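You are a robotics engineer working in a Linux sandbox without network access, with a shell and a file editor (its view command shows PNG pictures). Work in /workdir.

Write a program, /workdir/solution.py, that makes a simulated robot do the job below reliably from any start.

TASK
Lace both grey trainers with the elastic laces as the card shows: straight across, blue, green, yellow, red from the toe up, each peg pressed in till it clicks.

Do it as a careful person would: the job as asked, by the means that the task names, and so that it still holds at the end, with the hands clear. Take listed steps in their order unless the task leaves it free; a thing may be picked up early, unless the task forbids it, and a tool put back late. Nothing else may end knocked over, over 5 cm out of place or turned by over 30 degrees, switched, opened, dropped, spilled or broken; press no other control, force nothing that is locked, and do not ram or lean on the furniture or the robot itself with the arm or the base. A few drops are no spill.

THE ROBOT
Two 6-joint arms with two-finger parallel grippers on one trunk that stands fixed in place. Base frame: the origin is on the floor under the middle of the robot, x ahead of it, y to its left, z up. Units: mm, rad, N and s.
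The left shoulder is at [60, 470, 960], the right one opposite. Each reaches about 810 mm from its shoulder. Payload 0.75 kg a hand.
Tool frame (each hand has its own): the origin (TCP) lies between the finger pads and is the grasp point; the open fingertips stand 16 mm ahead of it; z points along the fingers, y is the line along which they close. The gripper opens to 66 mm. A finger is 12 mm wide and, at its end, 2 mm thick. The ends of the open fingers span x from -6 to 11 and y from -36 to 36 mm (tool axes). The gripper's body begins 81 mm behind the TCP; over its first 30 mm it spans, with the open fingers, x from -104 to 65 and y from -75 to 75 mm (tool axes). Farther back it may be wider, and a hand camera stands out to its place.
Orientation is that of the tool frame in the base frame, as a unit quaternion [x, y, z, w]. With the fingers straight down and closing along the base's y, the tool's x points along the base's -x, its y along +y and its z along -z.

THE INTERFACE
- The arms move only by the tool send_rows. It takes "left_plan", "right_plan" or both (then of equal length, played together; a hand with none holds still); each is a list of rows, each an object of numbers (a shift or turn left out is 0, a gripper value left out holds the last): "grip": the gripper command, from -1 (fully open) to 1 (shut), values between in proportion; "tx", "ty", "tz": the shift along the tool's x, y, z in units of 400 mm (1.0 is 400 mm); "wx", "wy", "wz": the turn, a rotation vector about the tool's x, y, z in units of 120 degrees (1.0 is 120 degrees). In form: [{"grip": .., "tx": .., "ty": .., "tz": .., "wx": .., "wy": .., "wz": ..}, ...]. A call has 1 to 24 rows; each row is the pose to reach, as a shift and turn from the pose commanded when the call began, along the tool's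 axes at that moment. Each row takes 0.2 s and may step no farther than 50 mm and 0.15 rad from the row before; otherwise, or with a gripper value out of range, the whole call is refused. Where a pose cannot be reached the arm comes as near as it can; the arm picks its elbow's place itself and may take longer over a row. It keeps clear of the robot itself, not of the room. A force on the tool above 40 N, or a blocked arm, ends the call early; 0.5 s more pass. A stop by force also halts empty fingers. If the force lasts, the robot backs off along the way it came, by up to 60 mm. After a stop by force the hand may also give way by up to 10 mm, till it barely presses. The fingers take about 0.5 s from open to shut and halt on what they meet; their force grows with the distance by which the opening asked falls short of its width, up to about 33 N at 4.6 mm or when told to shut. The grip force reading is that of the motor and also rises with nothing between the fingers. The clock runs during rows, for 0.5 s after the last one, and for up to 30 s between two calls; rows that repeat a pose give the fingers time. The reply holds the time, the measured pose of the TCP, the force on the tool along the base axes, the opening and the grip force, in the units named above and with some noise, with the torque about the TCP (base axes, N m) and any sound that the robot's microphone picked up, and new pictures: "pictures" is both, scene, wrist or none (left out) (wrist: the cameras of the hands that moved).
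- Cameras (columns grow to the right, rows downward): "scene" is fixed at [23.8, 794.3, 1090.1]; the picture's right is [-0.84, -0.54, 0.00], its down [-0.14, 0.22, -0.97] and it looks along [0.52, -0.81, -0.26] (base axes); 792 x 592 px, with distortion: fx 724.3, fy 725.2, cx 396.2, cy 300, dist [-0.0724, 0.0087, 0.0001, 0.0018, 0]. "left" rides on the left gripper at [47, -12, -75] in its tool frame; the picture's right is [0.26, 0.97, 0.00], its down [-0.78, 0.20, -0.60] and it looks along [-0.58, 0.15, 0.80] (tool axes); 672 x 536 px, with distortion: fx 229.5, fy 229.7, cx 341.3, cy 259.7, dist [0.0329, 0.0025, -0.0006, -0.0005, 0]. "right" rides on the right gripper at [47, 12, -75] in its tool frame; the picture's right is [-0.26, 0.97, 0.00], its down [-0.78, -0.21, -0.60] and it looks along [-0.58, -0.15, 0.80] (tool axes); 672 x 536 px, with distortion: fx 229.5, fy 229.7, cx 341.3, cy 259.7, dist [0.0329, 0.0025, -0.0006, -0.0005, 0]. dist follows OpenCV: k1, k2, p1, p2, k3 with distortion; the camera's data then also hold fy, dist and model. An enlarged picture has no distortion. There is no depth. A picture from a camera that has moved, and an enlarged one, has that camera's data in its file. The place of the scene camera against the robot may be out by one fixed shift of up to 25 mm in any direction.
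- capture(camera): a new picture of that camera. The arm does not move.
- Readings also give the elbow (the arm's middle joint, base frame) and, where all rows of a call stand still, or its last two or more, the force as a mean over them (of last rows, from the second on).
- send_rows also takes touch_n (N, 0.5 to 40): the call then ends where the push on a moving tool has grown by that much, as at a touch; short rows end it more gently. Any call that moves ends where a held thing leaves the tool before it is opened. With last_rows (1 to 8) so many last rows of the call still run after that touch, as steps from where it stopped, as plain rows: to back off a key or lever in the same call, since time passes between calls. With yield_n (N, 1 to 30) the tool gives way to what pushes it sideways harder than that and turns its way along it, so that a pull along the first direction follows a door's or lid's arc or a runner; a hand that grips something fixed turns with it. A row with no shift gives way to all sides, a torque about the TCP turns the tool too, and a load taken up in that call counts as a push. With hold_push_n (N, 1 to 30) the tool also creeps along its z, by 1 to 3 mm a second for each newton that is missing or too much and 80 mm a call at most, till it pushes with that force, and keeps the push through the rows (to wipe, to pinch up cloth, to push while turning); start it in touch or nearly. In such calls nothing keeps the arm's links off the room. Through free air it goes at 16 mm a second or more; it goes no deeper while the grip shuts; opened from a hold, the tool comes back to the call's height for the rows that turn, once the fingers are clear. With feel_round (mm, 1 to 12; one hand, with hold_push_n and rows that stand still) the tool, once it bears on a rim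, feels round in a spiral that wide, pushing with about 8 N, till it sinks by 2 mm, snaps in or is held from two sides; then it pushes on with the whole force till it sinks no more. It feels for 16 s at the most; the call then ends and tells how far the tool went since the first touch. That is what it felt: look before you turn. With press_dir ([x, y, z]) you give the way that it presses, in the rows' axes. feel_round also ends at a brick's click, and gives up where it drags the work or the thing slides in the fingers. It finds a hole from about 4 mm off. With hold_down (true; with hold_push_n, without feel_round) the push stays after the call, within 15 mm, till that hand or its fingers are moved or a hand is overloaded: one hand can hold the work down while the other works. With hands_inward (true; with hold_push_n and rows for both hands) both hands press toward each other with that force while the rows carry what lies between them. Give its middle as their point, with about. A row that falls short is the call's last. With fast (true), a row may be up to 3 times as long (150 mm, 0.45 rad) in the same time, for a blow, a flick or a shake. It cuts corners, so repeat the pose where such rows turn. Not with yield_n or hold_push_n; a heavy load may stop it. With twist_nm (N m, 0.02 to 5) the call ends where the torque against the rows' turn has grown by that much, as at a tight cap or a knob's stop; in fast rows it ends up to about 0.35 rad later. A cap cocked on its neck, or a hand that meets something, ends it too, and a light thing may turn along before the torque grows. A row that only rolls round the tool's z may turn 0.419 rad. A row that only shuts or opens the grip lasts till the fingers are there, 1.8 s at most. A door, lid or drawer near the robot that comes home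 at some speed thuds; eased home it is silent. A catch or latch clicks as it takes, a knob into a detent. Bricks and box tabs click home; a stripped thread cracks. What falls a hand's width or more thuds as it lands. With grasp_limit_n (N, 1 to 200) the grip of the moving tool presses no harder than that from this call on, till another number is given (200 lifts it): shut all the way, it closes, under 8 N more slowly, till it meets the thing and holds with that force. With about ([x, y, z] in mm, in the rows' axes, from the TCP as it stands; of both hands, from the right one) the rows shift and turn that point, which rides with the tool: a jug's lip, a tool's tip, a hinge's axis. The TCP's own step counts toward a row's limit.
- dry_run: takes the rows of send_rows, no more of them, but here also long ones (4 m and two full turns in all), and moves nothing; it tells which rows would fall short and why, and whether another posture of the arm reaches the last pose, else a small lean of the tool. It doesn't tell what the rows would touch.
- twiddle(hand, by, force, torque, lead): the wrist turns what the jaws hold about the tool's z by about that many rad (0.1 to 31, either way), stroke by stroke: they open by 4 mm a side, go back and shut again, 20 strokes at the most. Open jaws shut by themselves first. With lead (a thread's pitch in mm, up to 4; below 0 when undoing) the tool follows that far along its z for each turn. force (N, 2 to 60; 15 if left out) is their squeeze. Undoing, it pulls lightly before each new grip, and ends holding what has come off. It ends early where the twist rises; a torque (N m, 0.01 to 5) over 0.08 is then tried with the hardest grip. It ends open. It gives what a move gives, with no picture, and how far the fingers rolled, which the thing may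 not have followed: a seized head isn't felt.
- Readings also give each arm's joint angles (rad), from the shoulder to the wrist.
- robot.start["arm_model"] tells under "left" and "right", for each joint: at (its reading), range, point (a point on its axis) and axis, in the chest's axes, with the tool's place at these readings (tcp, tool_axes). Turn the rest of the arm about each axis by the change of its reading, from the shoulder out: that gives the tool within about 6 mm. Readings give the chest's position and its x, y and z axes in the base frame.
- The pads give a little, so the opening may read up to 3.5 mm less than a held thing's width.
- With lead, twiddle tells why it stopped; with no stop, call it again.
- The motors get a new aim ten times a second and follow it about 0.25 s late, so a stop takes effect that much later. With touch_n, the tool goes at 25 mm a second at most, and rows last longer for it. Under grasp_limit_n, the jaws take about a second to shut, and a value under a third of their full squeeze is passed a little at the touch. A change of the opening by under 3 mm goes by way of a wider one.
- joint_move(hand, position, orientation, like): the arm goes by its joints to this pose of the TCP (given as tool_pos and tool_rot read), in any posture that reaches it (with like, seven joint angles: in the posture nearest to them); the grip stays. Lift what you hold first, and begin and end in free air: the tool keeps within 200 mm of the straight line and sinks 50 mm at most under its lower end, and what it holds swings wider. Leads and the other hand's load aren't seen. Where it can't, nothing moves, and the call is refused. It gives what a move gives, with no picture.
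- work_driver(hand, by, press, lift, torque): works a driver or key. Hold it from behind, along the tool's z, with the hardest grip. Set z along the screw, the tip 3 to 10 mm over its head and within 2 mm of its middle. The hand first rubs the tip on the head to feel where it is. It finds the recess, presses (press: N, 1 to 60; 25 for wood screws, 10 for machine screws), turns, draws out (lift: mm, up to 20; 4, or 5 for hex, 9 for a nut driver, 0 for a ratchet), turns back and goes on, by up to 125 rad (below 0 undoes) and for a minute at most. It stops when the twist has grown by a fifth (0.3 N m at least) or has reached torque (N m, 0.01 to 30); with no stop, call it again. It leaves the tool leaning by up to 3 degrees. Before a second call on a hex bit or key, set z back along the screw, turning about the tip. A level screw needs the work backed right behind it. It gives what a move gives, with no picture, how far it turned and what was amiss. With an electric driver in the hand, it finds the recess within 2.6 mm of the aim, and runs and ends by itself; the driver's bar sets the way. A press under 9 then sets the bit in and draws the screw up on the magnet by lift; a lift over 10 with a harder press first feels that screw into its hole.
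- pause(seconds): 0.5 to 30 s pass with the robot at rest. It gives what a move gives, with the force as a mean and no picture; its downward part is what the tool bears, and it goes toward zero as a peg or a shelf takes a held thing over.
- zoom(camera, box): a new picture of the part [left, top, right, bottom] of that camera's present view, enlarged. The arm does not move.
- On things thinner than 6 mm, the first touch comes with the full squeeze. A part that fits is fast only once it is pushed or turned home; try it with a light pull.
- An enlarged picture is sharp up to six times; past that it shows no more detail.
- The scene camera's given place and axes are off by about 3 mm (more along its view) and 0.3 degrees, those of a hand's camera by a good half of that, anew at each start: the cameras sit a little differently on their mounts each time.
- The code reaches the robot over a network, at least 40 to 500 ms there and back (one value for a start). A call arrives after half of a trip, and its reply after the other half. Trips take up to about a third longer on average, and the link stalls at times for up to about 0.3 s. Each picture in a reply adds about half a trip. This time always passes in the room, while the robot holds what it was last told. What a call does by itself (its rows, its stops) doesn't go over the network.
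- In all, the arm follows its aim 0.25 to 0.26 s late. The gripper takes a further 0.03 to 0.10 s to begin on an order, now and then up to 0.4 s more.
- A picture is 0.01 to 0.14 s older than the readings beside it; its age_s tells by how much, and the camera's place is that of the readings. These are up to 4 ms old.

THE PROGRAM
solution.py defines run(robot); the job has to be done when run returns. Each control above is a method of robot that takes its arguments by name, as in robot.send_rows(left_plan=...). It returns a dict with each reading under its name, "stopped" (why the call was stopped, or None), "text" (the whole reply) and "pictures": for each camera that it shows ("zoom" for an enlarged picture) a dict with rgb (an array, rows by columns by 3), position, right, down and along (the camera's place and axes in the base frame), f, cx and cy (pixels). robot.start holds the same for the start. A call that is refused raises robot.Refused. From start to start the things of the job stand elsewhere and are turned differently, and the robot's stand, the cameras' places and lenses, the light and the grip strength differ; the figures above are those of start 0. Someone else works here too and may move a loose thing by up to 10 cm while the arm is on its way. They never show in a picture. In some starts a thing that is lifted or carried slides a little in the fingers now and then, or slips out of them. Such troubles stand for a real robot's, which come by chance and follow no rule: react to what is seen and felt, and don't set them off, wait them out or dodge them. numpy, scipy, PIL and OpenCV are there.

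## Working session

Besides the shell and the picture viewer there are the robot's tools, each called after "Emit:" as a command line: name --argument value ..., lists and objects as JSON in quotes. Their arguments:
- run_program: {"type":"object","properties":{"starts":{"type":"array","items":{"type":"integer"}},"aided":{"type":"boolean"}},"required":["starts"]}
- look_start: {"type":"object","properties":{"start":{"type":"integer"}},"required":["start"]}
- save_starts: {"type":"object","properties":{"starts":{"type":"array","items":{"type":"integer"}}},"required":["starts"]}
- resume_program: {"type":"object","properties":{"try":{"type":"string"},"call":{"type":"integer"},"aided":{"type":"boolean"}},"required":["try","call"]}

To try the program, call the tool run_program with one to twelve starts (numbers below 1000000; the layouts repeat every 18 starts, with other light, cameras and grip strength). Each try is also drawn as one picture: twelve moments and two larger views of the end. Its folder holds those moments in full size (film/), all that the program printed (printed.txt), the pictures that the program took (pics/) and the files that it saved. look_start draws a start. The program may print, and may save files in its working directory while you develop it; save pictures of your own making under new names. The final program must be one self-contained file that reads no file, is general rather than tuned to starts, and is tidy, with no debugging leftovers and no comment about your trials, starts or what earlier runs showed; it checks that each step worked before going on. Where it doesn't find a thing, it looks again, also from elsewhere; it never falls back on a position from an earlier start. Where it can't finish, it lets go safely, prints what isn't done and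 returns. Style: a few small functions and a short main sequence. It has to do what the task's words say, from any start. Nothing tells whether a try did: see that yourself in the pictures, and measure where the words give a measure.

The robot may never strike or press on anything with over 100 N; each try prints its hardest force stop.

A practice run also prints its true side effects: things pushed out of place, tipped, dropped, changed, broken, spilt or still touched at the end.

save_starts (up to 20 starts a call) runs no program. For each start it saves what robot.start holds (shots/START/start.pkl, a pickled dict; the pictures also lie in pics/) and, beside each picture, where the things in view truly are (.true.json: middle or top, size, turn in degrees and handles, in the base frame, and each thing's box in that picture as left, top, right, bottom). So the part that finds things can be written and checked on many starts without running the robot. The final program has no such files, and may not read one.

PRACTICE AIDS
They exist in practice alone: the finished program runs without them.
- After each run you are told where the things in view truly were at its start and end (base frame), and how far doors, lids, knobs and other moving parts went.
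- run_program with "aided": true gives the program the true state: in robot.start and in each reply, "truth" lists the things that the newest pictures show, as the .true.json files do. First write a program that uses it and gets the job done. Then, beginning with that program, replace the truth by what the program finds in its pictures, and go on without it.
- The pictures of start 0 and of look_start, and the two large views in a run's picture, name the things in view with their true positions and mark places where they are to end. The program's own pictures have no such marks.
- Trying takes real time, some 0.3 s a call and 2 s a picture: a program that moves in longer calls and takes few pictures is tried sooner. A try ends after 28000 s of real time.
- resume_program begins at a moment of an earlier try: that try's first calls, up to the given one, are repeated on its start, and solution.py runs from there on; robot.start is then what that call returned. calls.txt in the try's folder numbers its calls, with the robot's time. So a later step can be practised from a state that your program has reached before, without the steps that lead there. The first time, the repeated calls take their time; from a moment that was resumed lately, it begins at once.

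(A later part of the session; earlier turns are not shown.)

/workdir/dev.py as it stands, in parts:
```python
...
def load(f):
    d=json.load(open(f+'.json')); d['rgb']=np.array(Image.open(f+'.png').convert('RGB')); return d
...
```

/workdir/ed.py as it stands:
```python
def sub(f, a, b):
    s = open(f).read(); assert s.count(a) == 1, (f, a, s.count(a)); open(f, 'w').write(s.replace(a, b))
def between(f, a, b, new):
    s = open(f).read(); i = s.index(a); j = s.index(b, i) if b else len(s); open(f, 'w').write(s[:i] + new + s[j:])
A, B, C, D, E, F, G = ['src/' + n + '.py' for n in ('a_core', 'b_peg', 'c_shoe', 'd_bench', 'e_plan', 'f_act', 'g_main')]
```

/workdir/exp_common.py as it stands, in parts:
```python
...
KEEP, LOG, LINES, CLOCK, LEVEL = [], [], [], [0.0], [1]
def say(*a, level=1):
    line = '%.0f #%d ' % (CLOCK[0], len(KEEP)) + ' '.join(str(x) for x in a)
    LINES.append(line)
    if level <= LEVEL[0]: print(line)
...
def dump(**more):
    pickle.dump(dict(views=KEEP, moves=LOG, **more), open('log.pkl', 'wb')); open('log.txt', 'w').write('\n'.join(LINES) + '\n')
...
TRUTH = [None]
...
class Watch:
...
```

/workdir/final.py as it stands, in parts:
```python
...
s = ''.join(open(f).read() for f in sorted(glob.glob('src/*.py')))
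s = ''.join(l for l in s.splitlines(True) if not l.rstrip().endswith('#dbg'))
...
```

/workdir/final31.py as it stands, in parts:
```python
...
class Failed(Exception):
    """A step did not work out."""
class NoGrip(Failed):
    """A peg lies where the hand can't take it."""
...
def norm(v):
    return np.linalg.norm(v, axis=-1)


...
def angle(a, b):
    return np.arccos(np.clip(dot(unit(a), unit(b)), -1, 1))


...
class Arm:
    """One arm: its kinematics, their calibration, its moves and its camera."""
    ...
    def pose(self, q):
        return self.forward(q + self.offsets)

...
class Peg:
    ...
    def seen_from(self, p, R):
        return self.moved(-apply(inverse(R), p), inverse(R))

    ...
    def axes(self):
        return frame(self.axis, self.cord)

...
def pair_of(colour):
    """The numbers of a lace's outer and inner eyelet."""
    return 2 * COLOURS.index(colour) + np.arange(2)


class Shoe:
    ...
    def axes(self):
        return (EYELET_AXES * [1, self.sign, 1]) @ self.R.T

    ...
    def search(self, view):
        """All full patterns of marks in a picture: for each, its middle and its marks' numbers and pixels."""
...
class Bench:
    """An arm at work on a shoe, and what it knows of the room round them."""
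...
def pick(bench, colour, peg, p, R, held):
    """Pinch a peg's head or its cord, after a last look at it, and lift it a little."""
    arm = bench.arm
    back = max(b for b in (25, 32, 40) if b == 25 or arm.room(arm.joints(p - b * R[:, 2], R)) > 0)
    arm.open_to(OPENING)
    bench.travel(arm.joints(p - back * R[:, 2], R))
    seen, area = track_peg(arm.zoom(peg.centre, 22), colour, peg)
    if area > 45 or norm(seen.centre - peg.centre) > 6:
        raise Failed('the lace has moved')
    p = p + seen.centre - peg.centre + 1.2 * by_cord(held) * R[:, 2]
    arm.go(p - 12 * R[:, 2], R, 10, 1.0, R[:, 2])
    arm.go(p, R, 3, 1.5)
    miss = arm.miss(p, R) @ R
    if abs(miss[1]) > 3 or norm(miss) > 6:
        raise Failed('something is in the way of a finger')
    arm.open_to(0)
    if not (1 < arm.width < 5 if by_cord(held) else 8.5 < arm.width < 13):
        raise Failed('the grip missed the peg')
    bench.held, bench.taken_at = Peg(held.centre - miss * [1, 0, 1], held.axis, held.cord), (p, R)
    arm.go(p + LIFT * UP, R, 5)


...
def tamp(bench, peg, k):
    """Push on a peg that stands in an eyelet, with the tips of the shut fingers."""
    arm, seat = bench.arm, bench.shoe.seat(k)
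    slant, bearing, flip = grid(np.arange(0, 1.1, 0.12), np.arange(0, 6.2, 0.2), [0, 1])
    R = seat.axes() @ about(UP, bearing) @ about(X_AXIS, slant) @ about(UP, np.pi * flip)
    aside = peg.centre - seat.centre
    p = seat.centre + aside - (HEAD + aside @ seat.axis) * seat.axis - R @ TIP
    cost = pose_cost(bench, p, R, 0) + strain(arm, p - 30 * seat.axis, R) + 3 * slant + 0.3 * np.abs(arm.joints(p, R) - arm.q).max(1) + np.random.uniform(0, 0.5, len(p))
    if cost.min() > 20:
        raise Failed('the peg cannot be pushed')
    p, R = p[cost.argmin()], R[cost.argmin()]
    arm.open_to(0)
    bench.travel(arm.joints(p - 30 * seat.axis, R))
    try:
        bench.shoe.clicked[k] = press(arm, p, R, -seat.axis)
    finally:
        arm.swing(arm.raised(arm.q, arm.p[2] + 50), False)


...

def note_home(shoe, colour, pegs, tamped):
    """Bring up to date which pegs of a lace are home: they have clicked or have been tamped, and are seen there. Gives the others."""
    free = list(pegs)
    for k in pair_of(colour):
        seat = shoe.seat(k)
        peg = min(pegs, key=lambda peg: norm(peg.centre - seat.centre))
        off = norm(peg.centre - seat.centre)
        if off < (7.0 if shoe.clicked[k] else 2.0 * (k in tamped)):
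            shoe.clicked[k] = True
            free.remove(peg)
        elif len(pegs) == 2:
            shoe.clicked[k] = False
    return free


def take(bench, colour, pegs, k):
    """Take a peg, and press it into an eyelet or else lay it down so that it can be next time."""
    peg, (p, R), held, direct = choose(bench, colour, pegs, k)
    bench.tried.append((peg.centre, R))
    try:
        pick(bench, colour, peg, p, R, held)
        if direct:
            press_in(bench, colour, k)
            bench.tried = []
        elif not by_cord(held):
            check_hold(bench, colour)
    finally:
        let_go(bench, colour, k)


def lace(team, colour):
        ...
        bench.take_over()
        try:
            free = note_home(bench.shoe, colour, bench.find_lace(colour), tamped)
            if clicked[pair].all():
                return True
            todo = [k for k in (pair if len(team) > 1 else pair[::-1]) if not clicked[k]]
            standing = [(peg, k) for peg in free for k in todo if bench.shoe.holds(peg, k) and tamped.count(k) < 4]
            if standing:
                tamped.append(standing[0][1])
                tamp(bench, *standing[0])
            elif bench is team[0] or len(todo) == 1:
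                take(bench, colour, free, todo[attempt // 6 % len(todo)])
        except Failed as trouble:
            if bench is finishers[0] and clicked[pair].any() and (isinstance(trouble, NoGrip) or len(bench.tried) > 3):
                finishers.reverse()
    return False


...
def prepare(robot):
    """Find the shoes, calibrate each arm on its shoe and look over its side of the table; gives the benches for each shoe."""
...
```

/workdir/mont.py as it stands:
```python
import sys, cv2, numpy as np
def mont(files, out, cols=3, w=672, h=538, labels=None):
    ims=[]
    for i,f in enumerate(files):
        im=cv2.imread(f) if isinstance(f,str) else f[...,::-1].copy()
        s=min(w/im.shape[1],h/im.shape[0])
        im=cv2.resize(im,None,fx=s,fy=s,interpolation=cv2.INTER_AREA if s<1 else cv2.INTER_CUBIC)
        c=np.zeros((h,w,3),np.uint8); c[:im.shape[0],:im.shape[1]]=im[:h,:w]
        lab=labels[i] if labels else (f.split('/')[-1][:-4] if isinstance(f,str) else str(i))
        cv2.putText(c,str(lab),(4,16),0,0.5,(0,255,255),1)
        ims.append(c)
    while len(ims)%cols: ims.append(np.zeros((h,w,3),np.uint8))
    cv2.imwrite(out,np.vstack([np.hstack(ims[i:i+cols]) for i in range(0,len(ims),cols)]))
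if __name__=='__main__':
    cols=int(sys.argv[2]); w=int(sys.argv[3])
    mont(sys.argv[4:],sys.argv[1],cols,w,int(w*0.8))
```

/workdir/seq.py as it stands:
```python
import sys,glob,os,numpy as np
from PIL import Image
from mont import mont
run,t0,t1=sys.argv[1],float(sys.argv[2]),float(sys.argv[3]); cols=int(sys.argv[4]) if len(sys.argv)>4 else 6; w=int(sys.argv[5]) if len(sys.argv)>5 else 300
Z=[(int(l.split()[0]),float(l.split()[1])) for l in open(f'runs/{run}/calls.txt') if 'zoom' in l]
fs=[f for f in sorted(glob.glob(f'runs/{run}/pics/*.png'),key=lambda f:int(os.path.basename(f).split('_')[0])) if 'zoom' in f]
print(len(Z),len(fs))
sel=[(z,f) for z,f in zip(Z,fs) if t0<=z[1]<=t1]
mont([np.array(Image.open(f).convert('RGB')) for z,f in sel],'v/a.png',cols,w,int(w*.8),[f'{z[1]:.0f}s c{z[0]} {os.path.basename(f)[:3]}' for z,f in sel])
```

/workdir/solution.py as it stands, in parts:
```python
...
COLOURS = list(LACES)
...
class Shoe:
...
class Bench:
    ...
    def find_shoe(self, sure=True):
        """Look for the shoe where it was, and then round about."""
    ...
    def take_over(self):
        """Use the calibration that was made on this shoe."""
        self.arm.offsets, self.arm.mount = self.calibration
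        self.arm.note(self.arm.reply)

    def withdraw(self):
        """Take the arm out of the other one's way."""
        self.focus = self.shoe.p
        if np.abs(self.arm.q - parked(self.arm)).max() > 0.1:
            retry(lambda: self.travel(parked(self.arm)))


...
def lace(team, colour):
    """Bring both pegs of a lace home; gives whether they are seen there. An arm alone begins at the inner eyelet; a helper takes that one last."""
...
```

View /workdir/v/a.png

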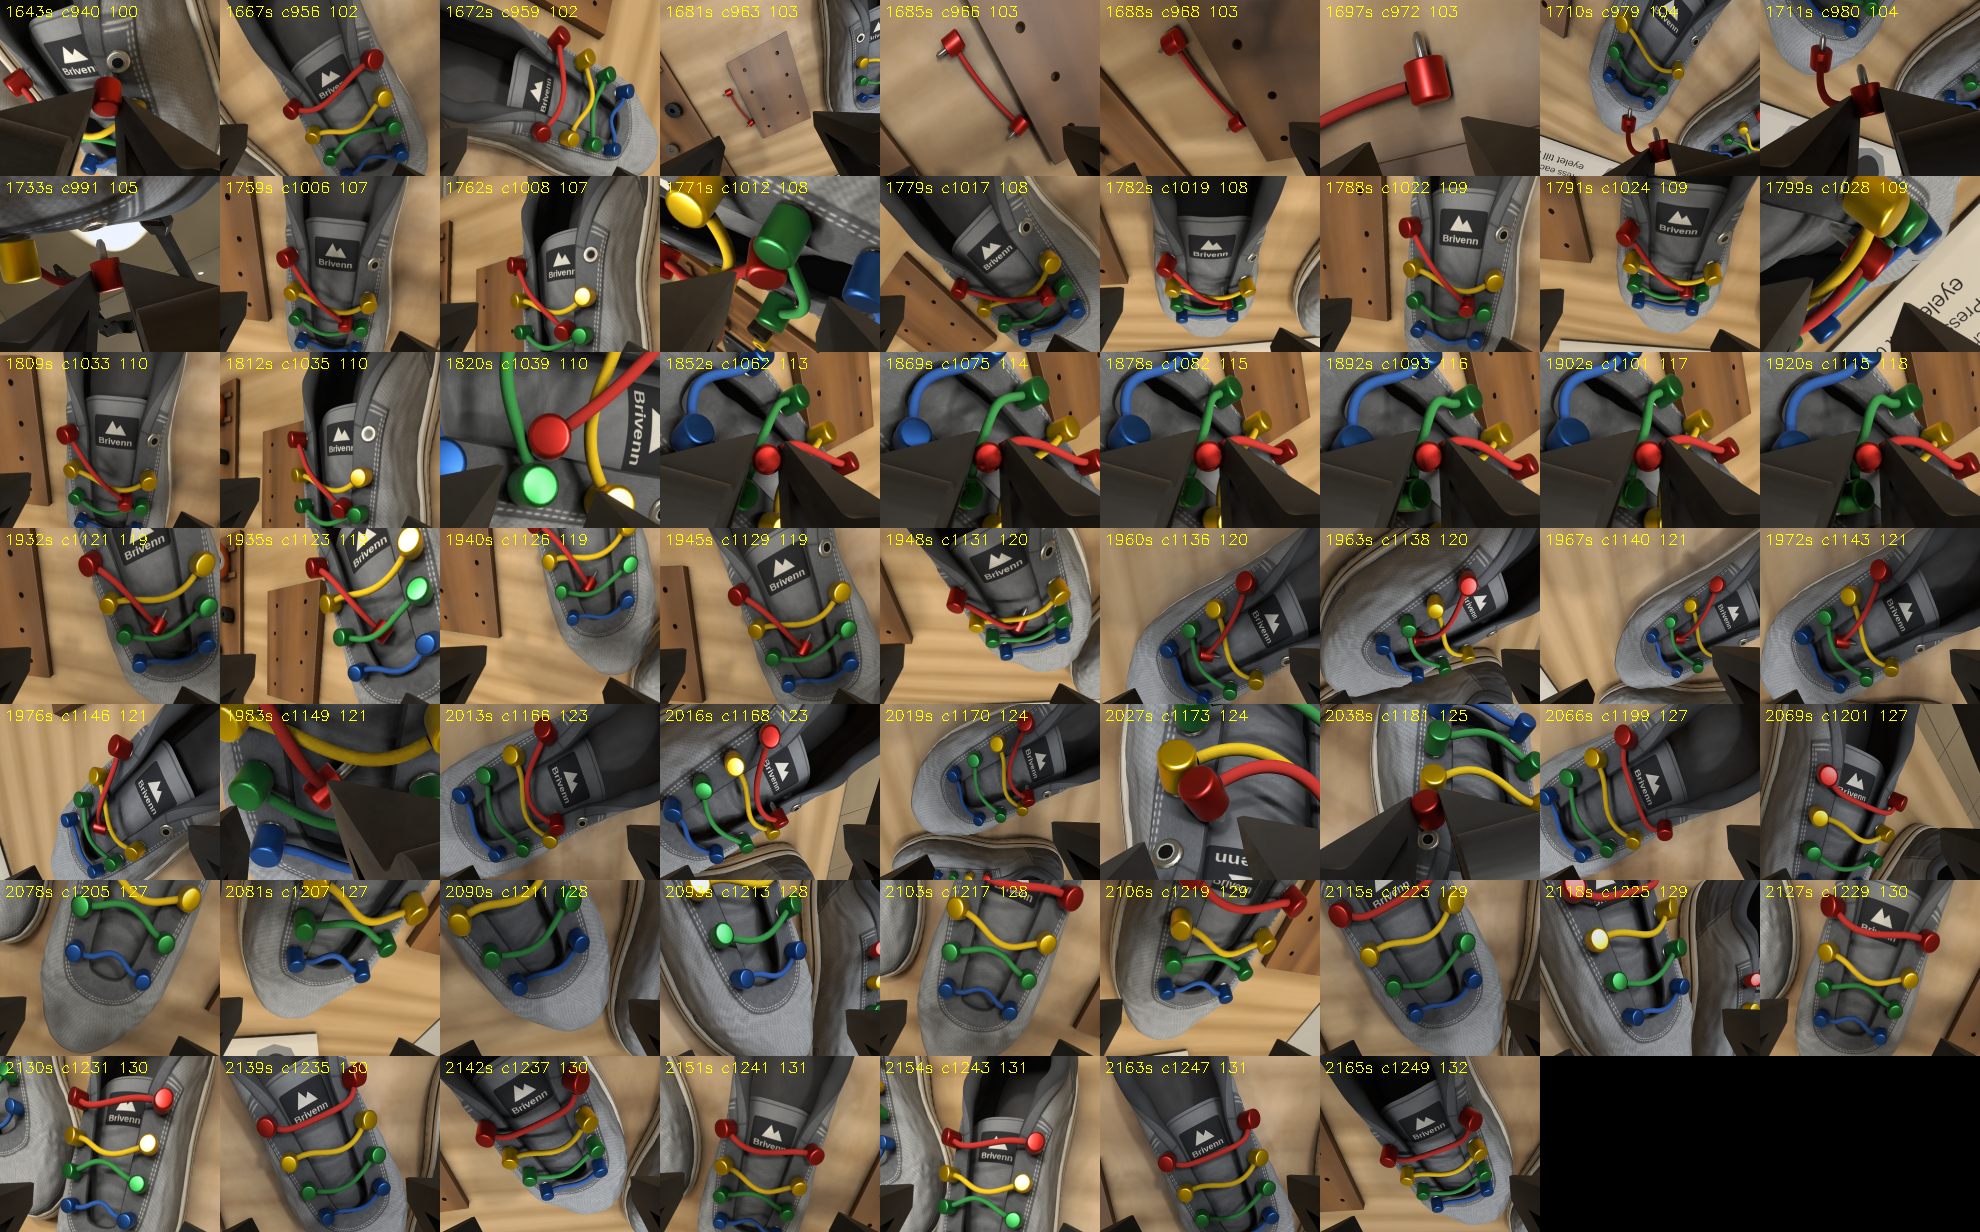

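```bash
cd /workdir && cat > seq2.py <<'E'
import sys,glob,os,numpy as np
from PIL import Image
from mont import mont
run=sys.argv[1]; cols=int(sys.argv[2]); w=int(sys.argv[3]); cs=[int(c) for c in sys.argv[4:]]
Z=[(int(l.split()[0]),float(l.split()[1])) for l in open(f'runs/{run}/calls.txt') if 'zoom' in l]
fs=[f for f in sorted(glob.glob(f'runs/{run}/pics/*.png'),key=lambda f:int(os.path.basename(f).split('_')[0])) if 'zoom' in f]
sel=[(z,f) for z,f in zip(Z,fs) if z[0] in cs]
mont([np.array(Image.open(f).convert('RGB')) for z,f in sel],'v/a.png',cols,w,int(w*.8),[f'{z[1]:.0f}s c{z[0]}' for z,f in sel])
E
python3 seq2.py 031_start57 3 640 1033 1039 1062 1131 1149 1181 1207 1237 1249; grep -h " seated" runs/030_start*/log.txt runs/029_start*/log.txt | python3 -c "
import sys,re,numpy as np
T=[];F=[]
for l in sys.stdin:
    m=re.search(r'seated (\d) (\w+) \[(.*?)\] (\S+)',l); v=[int(m[1])]+[float(x) for x in m[3].split()]+[float(m[4])]
    (T if m[2]=='True' else F).append(v)
T=np.array(T);F=np.array(F); np.set_printoptions(precision=2,suppress=True)
print(len(T)); 
for k in range(8): print(k,T[T[:,0]==k].mean(0)[1:],T[T[:,0]==k].std(0)[1:])
print(np.percentile(T[:,3],[0,.5,1,2,5,25,50,75,95,99,100])); print(np.percentile(T[:,4],[50,75,95,99,100])); print(F)"
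```

```text
1007
0 [0.12 0.05 0.02 3.66] [0.32 0.38 0.46 1.92]
1 [ 0.18  0.03 -0.1   3.91] [0.29 0.33 0.46 1.99]
2 [ 0.04  0.08 -0.27  2.93] [0.29 0.27 0.59 1.66]
3 [ 0.21  0.04 -0.04  3.39] [0.29 0.28 0.44 2.36]
4 [ 0.15  0.   -0.06  5.64] [0.31 0.28 0.52 2.79]
5 [0.12 0.02 0.04 4.93] [0.32 0.28 0.45 2.67]
6 [ 0.28  0.11 -0.23  4.28] [0.39 0.35 0.58 2.61]
7 [ 0.42 -0.02  0.23 10.26] [ 0.44  0.23  0.4  13.01]
[-1.9  -1.6  -1.5  -1.4  -1.1  -0.3   0.    0.3   0.6   0.89  1.  ]
[ 4.    6.   11.   15.94 93.  ]
[[ 0.  -0.2  0.5 -2.5  1. ]
 [ 3.  -4.5 -1.3 -1.9 40. ]
 [ 5.  -4.3 -1.1 -1.7 38. ]
 [ 0.  -4.5 -2.8 -1.6 38. ]
 [ 0.  -0.1  0.5 -2.1  3. ]
 [ 5.  -2.4 -7.4 -1.  52. ]
 [ 3.  -3.9 -2.1 -2.5 42. ]
 [ 0.  -3.7 -3.4 -2.4 49. ]
 [ 1.   0.4 -0.3 -1.7  4. ]
 [ 0.  -4.5 -2.1 -2.  38. ]
 [ 1.  -3.9  5.9  0.2 48. ]
 [ 1.  -3.2  2.  -2.2 39. ]
 [ 1.  -4.6  5.7 -0.1 50. ]
 [ 1.  -4.3 -2.2 -2.4 39. ]
 [ 2.  -3.3 -1.9 -2.3 45. ]
 [ 0.  -4.9 -2.1 -2.3 40. ]
 [ 0.  -4.6  3.3 -2.1 34. ]
 [ 6.  -0.3 -1.  -1.9 43. ]
 [ 0.  -4.6  3.4 -2.5 37. ]
 [ 1.  -4.3 -2.8 -4.5 14. ]
 [ 3.  -3.5  4.3 -0.9 61. ]
 [ 4.  -4.8  2.8 -1.7 40. ]
 [ 4.  -4.2 -0.6 -2.1 51. ]
 [ 7.  -3.2  1.3 -2.5 51. ]
 [ 2.  -4.3 -0.1 -2.3 51. ]
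 [ 1.  -0.4 -3.4 -1.9 48. ]
 [ 1.  -0.4 -4.1 -1.7 53. ]
 [ 1.  -0.6 -4.1 -1.6 54. ]
 [ 1.  -1.4  0.4 -1.6 49. ]
 [ 1.   0.  -1.5 -7.2  5. ]
 [ 5.  -3.9 -0.1 -2.5 48. ]
 [ 2.  -4.9  2.5 -2.1 48. ]
 [ 3.  -3.3 -1.  -2.2 42. ]
 [ 3.  -3.2 -3.8 -1.3 62. ]
 [ 5.  -4.2 -4.4 -0.9 59. ]
 [ 7.   1.6 -2.7 -4.8 16. ]
 [ 7.   2.1 -4.3 -4.  24. ]
 [ 7.   1.9 -4.6 -3.5 20. ]
 [ 5.  -2.2 -7.5 -1.2 46. ]
 [ 0.  -4.2 -2.  -1.6 46. ]
 [ 5.  -0.5 -6.3  0.6 95. ]
 [ 0.   0.6 -0.  -1.7  4. ]
 [ 2.  -4.9 -2.4 -2.3 37. ]
 [ 0.  -4.9  6.1 -0.4 46. ]
 [ 0.  -4.1  2.  -2.2 36. ]
 [ 1.  -0.1  2.8 -1.3 56. ]
 [ 3.  -4.2 -1.1 -1.4 53. ]
 [ 7.  -1.8  1.2 -1.7 37. ]
 [ 4.  -4.3 -5.3 -0.5 51. ]
 [ 3.   0.8  0.2 -4.5  3. ]
 [ 6.   0.6  0.7 -2.4 13. ]]
```

View /workdir/v/a.png

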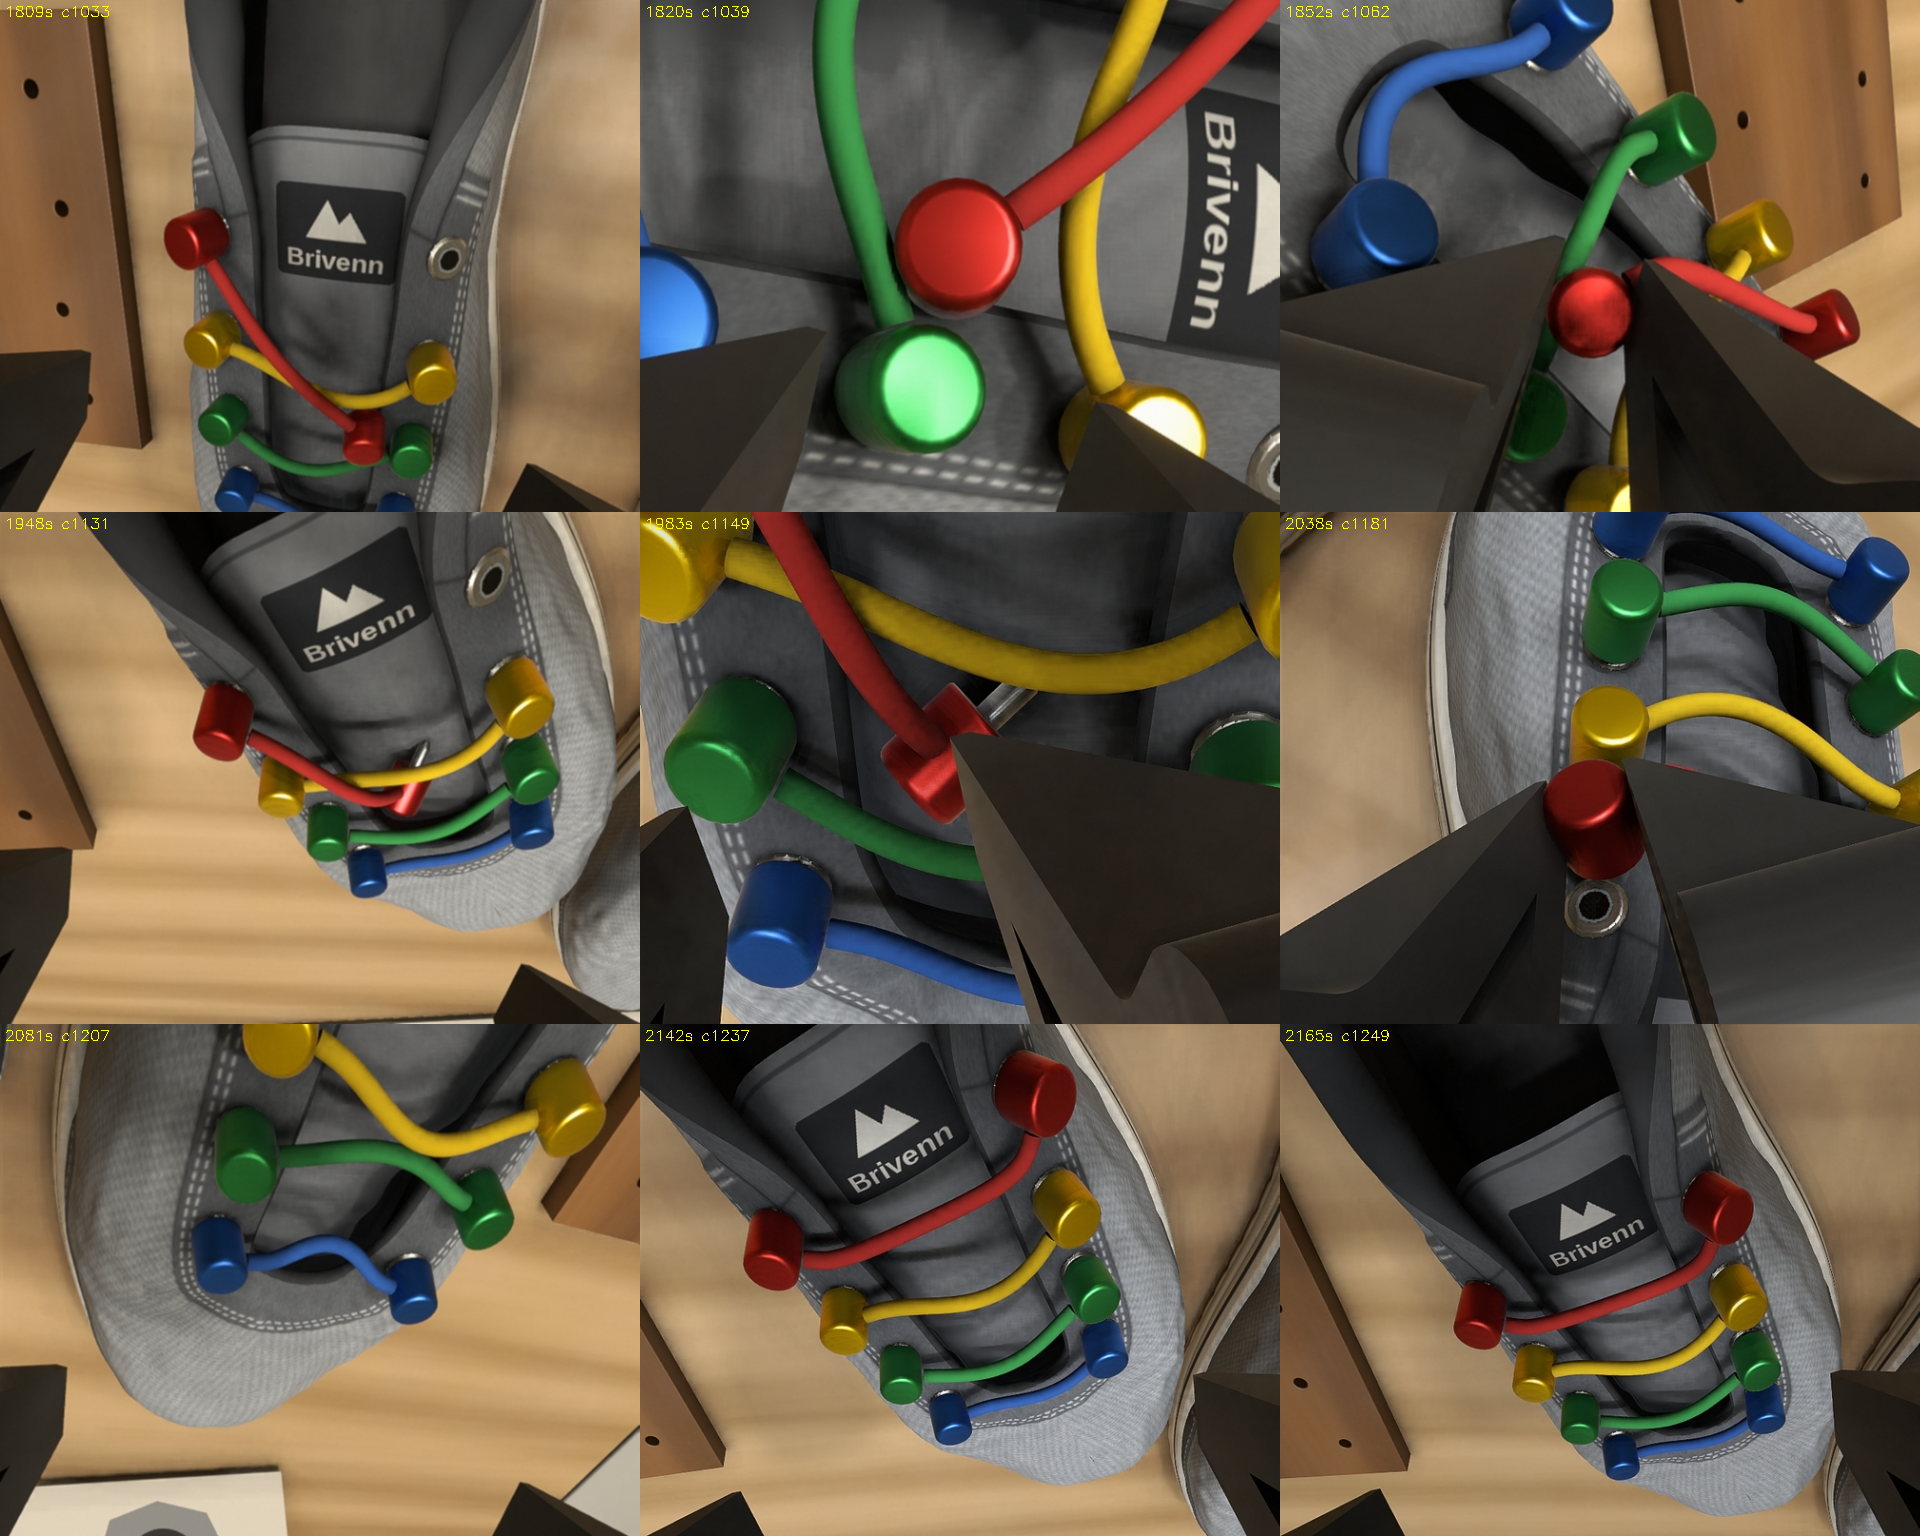

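```bash
cd /workdir; cat > t77.py <<'E'
import sys,re,glob,numpy as np,collections
np.set_printoptions(precision=2,suppress=True,linewidth=200)
for run in sorted(glob.glob('runs/030_start*')+glob.glob('runs/029_start*')):
    L=open(run+'/log.txt').read().split('\n'); rec=collections.defaultdict(list); pend=[]
    for l in L:
        m=re.search(r'seated (\d) True \[(.*?)\] (\S+)',l)
        if m: pend.append((int(m[1]),float(m[2].split()[2])))
        m=re.search(r'LACE (\w+)',l)
        if m:
            for k,z in pend: rec[m[1],k].append(z)
            pend=[]
    for key,z in rec.items():
        if min(z)<-1.0: print(run[5:],key,z)
E
python3 t77.py | cut -c1-120; grep -h -B6 "  at \[.*width" runs/030_start*/log.txt runs/029_start*/log.txt runs/028_start*/log.txt | grep -E "take|  at " | python3 -c "
import sys,numpy as np
W=[];c=False
for l in sys.stdin:
    if 'take' in l: c='cord' in l
    elif 'width' in l and not c: W.append(float(l.split()[-1]))
print(len(W)); h,e=np.histogram(W,[0,5,8.5,9.5,10,10.2,10.4,10.6,10.8,11,11.3,11.6,12,12.5,13,14,30]); print(list(zip(e.tolist(),h.tolist())))"
```

```text
029_start18 ('left', 6) [-1.7, -0.5]
029_start23 ('left', 0) [-1.2, -1.0]
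029_start23 ('left', 2) [-1.9, -1.3]
029_start23 ('right', 6) [-0.6, -0.3, -1.5]
029_start24 ('left', 1) [0.0, -0.5, -1.0, -0.3, -0.6, -0.6, -0.2, -0.5, -1.1]
029_start26 ('right', 4) [-1.3, -1.6]
029_start27 ('right', 2) [-1.2, -0.4]
029_start28 ('left', 3) [-0.6, -1.3, -1.1]
029_start28 ('left', 2) [-1.4, -1.2]
029_start28 ('right', 2) [-1.0, -1.2]
029_start30 ('right', 0) [0.1, -0.0, 0.1, 0.1, 0.3, 0.3, -0.1, -0.2, -0.1, 0.4, -0.4, -1.1, -0.3]
029_start30 ('left', 2) [-0.7, -1.4]
029_start33 ('left', 1) [-1.1, -1.1, -0.7]
029_start33 ('left', 0) [-1.9, -1.1]
029_start33 ('right', 0) [-0.6, -1.1]
029_start33 ('left', 2) [-1.8, -1.4]
029_start33 ('left', 5) [-0.3, -1.3, -1.4]
029_start33 ('right', 4) [-1.6, -0.6]
029_start33 ('left', 7) [-1.2, -1.3, -1.6]
029_start33 ('left', 6) [-0.9, -1.5]
029_start35 ('left', 5) [-1.4, 0.1, -0.3]
029_start35 ('left', 4) [0.4, -1.2]
030_start36 ('right', 4) [-1.4, -1.3, -1.3]
030_start39 ('right', 2) [-0.3, -0.2, -1.5, -0.8]
030_start39 ('right', 3) [-1.4, -0.7]
030_start39 ('right', 6) [0.6, -1.3, -1.1]
030_start41 ('left', 2) [-1.8, -1.5]
030_start41 ('left', 4) [-0.8, -1.4]
030_start45 ('left', 6) [-1.2, -1.1]
030_start46 ('left', 0) [-0.6, -1.1]
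030_start46 ('right', 3) [-0.9, -1.5, -0.7]
030_start50 ('left', 5) [-0.8, -1.1, -0.7]
030_start50 ('right', 6) [-1.6, -1.3]
030_start51 ('left', 1) [-1.1, -0.8, -0.8]
030_start51 ('right', 2) [0.5, -1.4]
030_start52 ('left', 1) [-1.4, -0.7]
838
[(0.0, 27), (5.0, 0), (8.5, 0), (9.5, 1), (10.0, 11), (10.2, 107), (10.4, 220), (10.6, 314), (10.8, 146), (11.0, 10), (11.3, 0), (11.6, 0), (12.0, 0), (12.5, 0), (13.0, 0), (14.0, 2)]
```

```bash
cd /workdir && cat > t78.py <<'E'
import sys,re,glob,numpy as np,collections
np.set_printoptions(precision=2,suppress=True,linewidth=200)
rows=[]
for run in sorted(glob.glob('runs/030_start*')+glob.glob('runs/029_start*')):
    L=open(run+'/log.txt').read().split('\n'); rec=collections.defaultdict(list); pend=[]; pp=[]; pr={}; k=None; grip=''
    for l in L:
        m=re.search(r' take (\d) (.*)',l)
        if m: k=int(m[1]); grip=m[2]
        m=re.search(r' tamp (\d)',l)
        if m: k=int(m[1]); grip='tamp'
        m=re.search(r' press (\d+) (.*) True',l)
        if m: pp.append((k,int(m[1]),m[2],grip))
        m=re.search(r'seated (\d) True \[(.*?)\] (\S+)',l)
        if m: pend.append((int(m[1]),float(m[2].split()[2])))
        m=re.search(r'LACE (\w+)',l)
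        if m:
            for k,z in pend: rec[m[1],k].append(z)
            for k,*r in pp: pr[m[1],k]=r
            pend=[];pp=[]
    for key,z in rec.items():
        if key in pr:
            f,tr,grip=pr[key]; T=[[float(x) for x in t.split()] for t in re.findall(r'\[([-\d. ]+)\]',tr)]
            rows.append((np.mean(z[-2:]),f,T[-2][2],T[-3][2],key[1],run[5:],key[0],grip,len(z),z[0]))
rows.sort()
for r in rows[:16]: print(np.round(r[0],1),r[1:])
A=np.array([r[:5] for r in rows])
for f in sorted(set(A[:,1])): s=A[A[:,1]==f]; print(f,len(s),s[:,0].mean().round(2),s[:,0].std().round(2),(s[:,0]<-0.9).mean().round(2),s[:,2].mean().round(1))
for h in np.arange(-5,4): s=A[(A[:,2]>=h)&(A[:,2]<h+1)]; len(s) and print('h',h,len(s),s[:,0].mean().round(2),(s[:,0]<-0.9).mean().round(2))
E
python3 t78.py
```

```text
-1.6 (11, 1.8, 3.0, 2, '030_start41', 'left', 'True roll -40 slant 55 flip 0 lean 44 left', 2, -1.8)
-1.6 (8, 0.4, 3.8, 2, '029_start33', 'left', 'True roll -50 slant 55 flip 0 lean 53 left', 2, -1.8)
-1.6 (8, 2.0, 5.1, 2, '029_start23', 'left', 'True roll -40 slant 55 flip 0 lean 37 left', 2, -1.9)
-1.5 (8, -0.0, 6.2, 0, '029_start33', 'left', 'True roll -40 slant 75 flip 0 lean 40 left', 2, -1.9)
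-1.5 (8, -1.7, 3.8, 4, '029_start26', 'right', 'True roll 50 slant 55 flip 0 lean 52 right', 2, -1.3)
-1.5 (8, -0.3, 3.8, 6, '030_start50', 'right', 'True roll 50 slant 65 flip 0 lean 47 right', 2, -1.6)
-1.5 (8, -0.2, 3.8, 7, '029_start33', 'left', 'True roll 90 slant 75 flip 0 lean 15 left', 3, -1.2)
-1.4 (5, 0.3, 3.1, 5, '029_start33', 'left', 'True roll 80 slant 55 flip 0 lean 37 left', 3, -0.3)
-1.3 (14, 1.3, 1.3, 4, '030_start36', 'right', 'True roll 70 slant 65 flip 0 lean 28 right', 3, -1.4)
-1.3 (8, 2.1, 6.2, 2, '029_start28', 'left', 'True roll -40 slant 55 flip 0 lean 36 left', 2, -1.4)
-1.2 (5, 3.1, 6.0, 3, '029_start28', 'left', 'True roll 80 slant 55 flip 0 lean 31 left', 3, -0.6)
-1.2 (11, -0.4, 1.4, 6, '030_start39', 'right', 'True roll 70 slant 55 flip 0 lean 37 right', 3, 0.6)
-1.2 (11, -0.0, 2.1, 6, '029_start33', 'left', 'True roll -60 slant 15 flip 1 lean 18 left', 2, -0.9)
-1.2 (8, 2.2, 4.2, 6, '030_start45', 'left', 'True roll -50 slant 55 flip 0 lean 37 left', 2, -1.2)
-1.2 (11, 0.7, 4.3, 2, '030_start39', 'right', 'True roll 90 slant 65 flip 0 lean 22 right', 4, -0.3)
-1.1 (8, -1.9, 1.6, 2, '029_start28', 'right', 'True roll 60 slant 65 flip 0 lean 51 right', 2, -1.0)
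5.0 25 -0.14 0.45 0.08 0.7
8.0 211 -0.08 0.49 0.08 0.1
11.0 130 -0.04 0.48 0.07 -0.1
14.0 9 -0.29 0.46 0.11 -0.2
h -3 16 0.05 0.06
h -2 51 0.1 0.04
h -1 103 0.02 0.05
h 0 125 -0.14 0.08
h 1 51 -0.13 0.06
h 2 21 -0.54 0.29
h 3 7 -0.07 0.14
```

Emit:
save_starts --starts '[57,62,60]'

```text
shots/57: start.pkl, pics/000_scene.true.json, pics/000_right.true.json, pics/000_left.true.json
shots/62: start.pkl, pics/000_scene.true.json, pics/000_right.true.json, pics/000_left.true.json
shots/60: start.pkl, pics/000_scene.true.json, pics/000_right.true.json, pics/000_left.true.json
```

```bash
cd /workdir && cat > p9.py <<'E'
from ed import *
sub(F, "8.5 < arm.width < 13):", "9 < arm.width < 11.5):")
sub(F, "        raise Failed('the peg cannot be pushed')", "        raise NoGrip('the peg cannot be pushed')")
between(F, "def note_home(", "def take(", '''def note_home(shoe, colour, pegs, tamped):
    """Bring up to date which pegs of a lace are home: they have clicked or have been tamped, and don't stand proud. Gives the others."""
    free = list(pegs)
    for k in pair_of(colour):
        seat = shoe.seat(k)
        peg = min(pegs, key=lambda peg: norm(peg.centre - seat.centre))
        off, proud = norm(peg.centre - seat.centre), (seat.centre - peg.centre) @ seat.axis
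        if off < 8: say('  seated', k, shoe.clicked[k], peg.seen_from(seat.centre, seat.axes()).centre, np.degrees(angle(peg.axis, seat.axis)).round(), level=2)  #dbg
        if off < (7.0 if shoe.clicked[k] else 2.5 * (k in tamped)) and proud < 0.9 + 0.3 * tamped.count(k):
            shoe.clicked[k] = True
            free.remove(peg)
        elif len(pegs) == 2 or off < 7:
            shoe.clicked[k] = False
    return free


''')
sub(F, '''                tamped.append(standing[0][1])
                tamp(bench, *standing[0])
''', '''                tamp(bench, *standing[0])
                tamped.append(standing[0][1])
''')
E
python3 p9.py; cat > recal.py <<'E'
# replay prepare() of a run that has no log, from its pictures
from dev import *
run=sys.argv[1]; n=int(run.split('start')[1])
fs=[f[:-4] for f in sorted(glob.glob(f'runs/{run}/pics/*.png'),key=lambda f:int(os.path.basename(f).split('_')[0]))]
Z=iter([f for f in fs if 'zoom' in f])
class Rec:
    start=pickle.load(open(f'shots/{n}/start.pkl','rb'))
    def send_rows(s,**k): return s.start
    def zoom(s,**k): return dict(pictures=dict(zoom=load(next(Z))))
OUT={}; LEVEL[0]=1
def swing(self,q,fast=True): self.q=q; self.p,self.R=self.pose(q)
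Arm.swing=swing; Arm.open_to=lambda s,w: None; Bench.travel=lambda s,q: s.arm.swing(q)
teams=prepare(Rec())
pickle.dump(OUT,open(f'v/cal{n}.pkl','wb')); print({k:(o['offsets']*1000,o['p']) for k,o in OUT.items()}, {k:len(t) for k,t in teams.items()})
E
python3 recal.py 031_start57; python3 recal.py 031_start62; tail -1 runs/031_start57/calls.txt runs/031_start62/calls.txt 2>/dev/null || (tail -n1 runs/031_start57/calls.txt; tail -n1 runs/031_start62/calls.txt)
```

```text
0 #0 calibrated left 10 0.22 [420.36 139.6  818.53]
0 #0 calibrated left 10 0.17 [490.84  81.8  818.57]
1250 2170.2 s send_rows
1073 1504.0 s send_rowsTraceback (most recent call last):
  File "/workdir/recal.py", line 13, in <module>
    teams=prepare(Rec())
  File "<string>", line 25, in prepare
NameError: name 'OUT' is not defined
Traceback (most recent call last):
  File "/workdir/recal.py", line 13, in <module>
    teams=prepare(Rec())
  File "<string>", line 25, in prepare
NameError: name 'OUT' is not defined
```

```bash
cd /workdir && sed -i 's/^OUT={}; /import dev; OUT=dev.OUT={}; /' recal.py && python3 recal.py 031_start57; python3 recal.py 031_start62; cat > exp32.py <<'E'

OUT = {}
def run(robot):
    n = 57 if robot.start['time_s'] > 2000 else 62
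    LEVEL[0] = 2
    cal = pickle.load(open(f'/workdir/v/cal{n}.pkl', 'rb'))
    robot.start.setdefault('arm_model', pickle.load(open(f'/workdir/shots/{n}/start.pkl', 'rb'))['arm_model'])
    w = Watch(robot)
    try:
        arms = [Arm(w, s) for s in ('left', 'right')]
        shoes = [Shoe(a.sign, cal[a.side]['p'], cal[a.side]['R']) for a in arms]
        B = [Bench(arms[0], *shoes), Bench(arms[1], *shoes[::-1])]
        for b in B:
            b.calibration = cal[b.arm.side]['offsets'], cal[b.arm.side]['mount']; b.shoe.clicked[:] = True; b.take_over()
        def truth(): say('TRUTH', [(t['name'][0], t['centre']) for t in TRUTH[0] or [] if 'peg' in t['name']])
        for b in B[::-1] if n == 57 else B:
            b.find_shoe()
            for colour in COLOURS:
                say('LACE', b.arm.side, colour, lace([b], colour), 'clicks', b.arm.clicks)
                if colour == 'green': truth()
            b.withdraw()
    except Exception: say(traceback.format_exc()[-700:], level=0)
    finally: dump(out=OUT)
E
cat src/*.py exp_common.py exp32.py | sed "s/level=2)  #dbg/level=2)  #dbg/; s/say('  shoe'\(.*\)level=2/say('  shoe'\1level=3/" > solution.py; python3 -c "import ast;ast.parse(open('solution.py').read())"
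```

```text
0 #0 calibrated left 10 0.22 [420.36 139.6  818.53]
0 #0 calibrated right 8 0.16 [433.83 -34.78 818.63]
0 #0 calibrated left 10 0.15 [420.84 -37.29 818.59]
{'left': (array([  0.  ,  -5.52,   8.18,   4.66, -10.65,  51.89]), array([420.36, 139.6 , 818.53])), 'right': (array([  0.  ,   4.26,  -2.93,   8.22, -62.17,  43.7 ]), array([433.83, -34.78, 818.63])), 'helper': (array([  0.  ,  -5.04,   6.63,   5.3 , -11.47,  46.56]), array([420.84, -37.29, 818.59]))} {'left': 1, 'right': 2}
0 #0 calibrated left 10 0.17 [490.84  81.8  818.57]
0 #0 calibrated right 10 0.17 [484.96 -95.14 818.61]
{'left': (array([  0.  ,  -7.52,   8.05,  20.71, -22.31, -46.7 ]), array([490.84,  81.8 , 818.57])), 'right': (array([ 0.  ,  0.86, -0.68, 43.09, -9.85, 17.87]), array([484.96, -95.14, 818.61]))} {'left': 1, 'right': 1}
```

Emit:
resume_program --try "031_start57" --call 1250 --aided true

```text
start 57: the program ran to its end; ended at 2446 s after 166 calls; force stops 0; side effects: none; picture: runs/033_start57/film.png
truly, at the start (base frame, mm): blue elastic lace middle [569.0, 336.0, 744.0]; blue lace peg middle [594.0, 323.0, 746.0], turned 149.0 degrees; blue lace peg middle [553.0, 358.0, 746.0], turned -49.0 degrees; blue elastic lace middle [233.0, -134.0, 745.0]; blue lace peg middle [233.0, -106.0, 746.0], turned -84.0 degrees; blue lace peg middle [244.0, -160.0, 746.0], turned 108.0 degrees; green elastic lace middle [437.0, 338.0, 759.0]; green lace peg middle [461.0, 357.0, 758.0], turned -146.0 degrees; green lace peg middle [408.0, 328.0, 758.0], turned 21.0 degrees; green elastic lace middle [474.0, -283.0, 744.0]; green lace peg middle [472.0, -252.0, 746.0], turned -99.0 degrees; green lace peg middle [471.0, -313.0, 746.0], turned 95.0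 degrees; yellow elastic lace middle [272.0, 305.0, 744.0]; yellow lace peg middle [246.0, 325.0, 746.0], turned -35.0 degrees; yellow lace peg middle [302.0, 296.0, 746.0], turned 160.0 degrees; yellow elastic lace middle [399.0, -183.0, 759.0]
truly, at the end (base frame, mm): blue elastic lace middle [457.0, 135.0, 817.0]; blue lace peg middle [460.0, 161.0, 814.0], turned -98.0 degrees; blue lace peg middle [459.0, 110.0, 814.0], turned 90.0 degrees; blue elastic lace middle [402.0, 5.0, 815.0]; blue lace peg middle [406.0, -21.0, 813.0], turned 109.0 degrees; blue lace peg middle [386.0, 26.0, 813.0], turned -32.0 degrees; green elastic lace middle [429.0, 136.0, 826.0]; green lace peg middle [435.0, 163.0, 819.0], turned -107.0 degrees; green lace peg middle [434.0, 108.0, 819.0], turned 110.0 degrees; green elastic lace middle [381.0, -5.0, 823.0]; green lace peg middle [384.0, -33.0, 819.0], turned 84.0 degrees; green lace peg middle [362.0, 17.0, 818.0], turned -45.0 degrees; yellow elastic lace middle [417.0, 136.0, 830.0]; yellow lace peg middle [410.0, 107.0, 823.0], turned 81.0 degrees; yellow lace peg middle [410.0, 165.0, 823.0], turned -65.0 degrees; yellow elastic lace middle [356.0, -14.0, 830.0]
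 clicks 0
2350 #20 TRUTH [('b', [460.0, 161.0, 814.0]), ('b', [459.0, 110.0, 814.0]), ('b', [406.0, -21.0, 813.0]), ('b', [386.0, 26.0, 813.0]), ('g', [435.0, 163.0, 819.0]), ('g', [434.0, 108.0, 819.0]), ('g', [384.0, -33.0, 819.0]), ('g', [362.0, 17.0, 818.0]), ('y', [410.0, 107.0, 823.0]), ('y', [410.0, 165.0, 824.0])]
2360 #22  see yellow ['(-11 30 9|-0.2 -0.2 -1.0|0.1 -1.0 0.2)', '(-10 -30 9|-0.1 0.2 -1.0|0.5 0.8 0.1)'] 3
2360 #22   seated 4 True [-0.3  0.2  0.3] 6.0
2360 #22   seated 5 True [ 0.  -0.3 -0.2] 5.0
2360 #22 LACE right yellow True clicks 0
2368 #24  see red ['(-36 31 13|-0.2 -0.3 -0.9|0.6 -0.8 0.1)', '(-36 -32 11|-0.1 0.5 -0.9|0.8 0.6 0.2)'] 2
2368 #24   seated 6 True [0.6 0.4 0.2] 4.0
2368 #24   seated 7 True [ 0.4 -0.1  0.7] 4.0
2368 #24 LACE right red True clicks 0
2384 #27  see blue ['(39 26 -0|-0.3 0.0 -0.9|-0.2 -1.0 0.0)', '(39 -26 -1|-0.3 0.0 -0.9|-0.1 1.0 0.0)'] 5
2384 #27   seated 0 True [-0.2  0.  -0.6] 1.0
2384 #27   seated 1 True [ 0.   0.  -0.3] 2.0
2384 #27 LACE left blue True clicks 0
2393 #29  see green ['(14 28 3|-0.2 -0.1 -1.0|-0.3 -0.9 0.2)', '(14 -28 4|-0.3 0.2 -1.0|-0.4 0.9 0.2)'] 7
2393 #29   seated 2 True [-0.2 -0.4  0.7] 1.0
2393 #29   seated 3 True [0.  0.3 0.2] 3.0
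2393 #29 LACE left green True clicks 0
2393 #29 TRUTH [('b', [460.0, 161.0, 814.0]), ('b', [459.0, 110.0, 814.0]), ('b', [406.0, -21.0, 813.0]), ('g', [435.0, 163.0, 819.0]), ('g', [434.0, 108.0, 819.0]), ('g', [384.0, -33.0, 819.0]), ('g', [362.0, 17.0, 818.0]), ('y', [410.0, 107.0, 823.0]), ('y', [410.0, 165.0, 824.0]), ('y', [340.0, 9.0, 824.0]), ('y', [362.0, -44.0, 824.0])]
2402 #31  see yellow ['(-11 -30 8|-0.2 0.1 -1.0|0.2 1.0 0.1)', '(-11 29 10|-0.3 -0.2 -0.9|0.4 -0.9 0.0)'] 3
2402 #31   seated 4 True [ 0.6  0.6 -1. ] 2.0
2402 #31   seated 5 True [0.1 0.1 0.3] 6.0
2402 #31  tamp 4 0.1 0.0 [ 0.6  0.6 -1. ]
2424 #31   press 16 [[0.0 -0.0 10.0] 1 [0.0 0.0 5.8] [0.0 -0.0 3.1] [0.0 -0.0 0.3] [0.0 -0.0 0.2] [0.0 -0.0 0.0] [0.0 -0.0 0.2] [0.0 -0.0 0.2] [0.0 -0.0 0.1]] [ 0.  0. 22.] False
2433 #33  see yellow ['(-11 30 9|-0.2 -0.2 -1.0|0.4 -0.9 0.1)', '(-11 -30 8|-0.2 0.2 -1.0|0.2 1.0 0.2)'] 3
2433 #33   seated 4 False [ 0.2 -0.  -0.3] 5.0
2433 #33   seated 5 True [ 0.1 -0.1  0.3] 5.0
2433 #33 LACE left yellow True clicks 0
2441 #35  see red ['(-37 32 13|-0.3 -0.3 -0.9|0.1 -1.0 0.3)', '(-36 -33 12|-0.1 0.4 -0.9|0.5 0.8 0.3)'] 2
2441 #35   seated 6 True [ 0.   0.3 -0.1] 6.0
2441 #35   seated 7 True [0.4 0.  0.3] 8.0
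2441 #35 LACE left red True clicks 0
```

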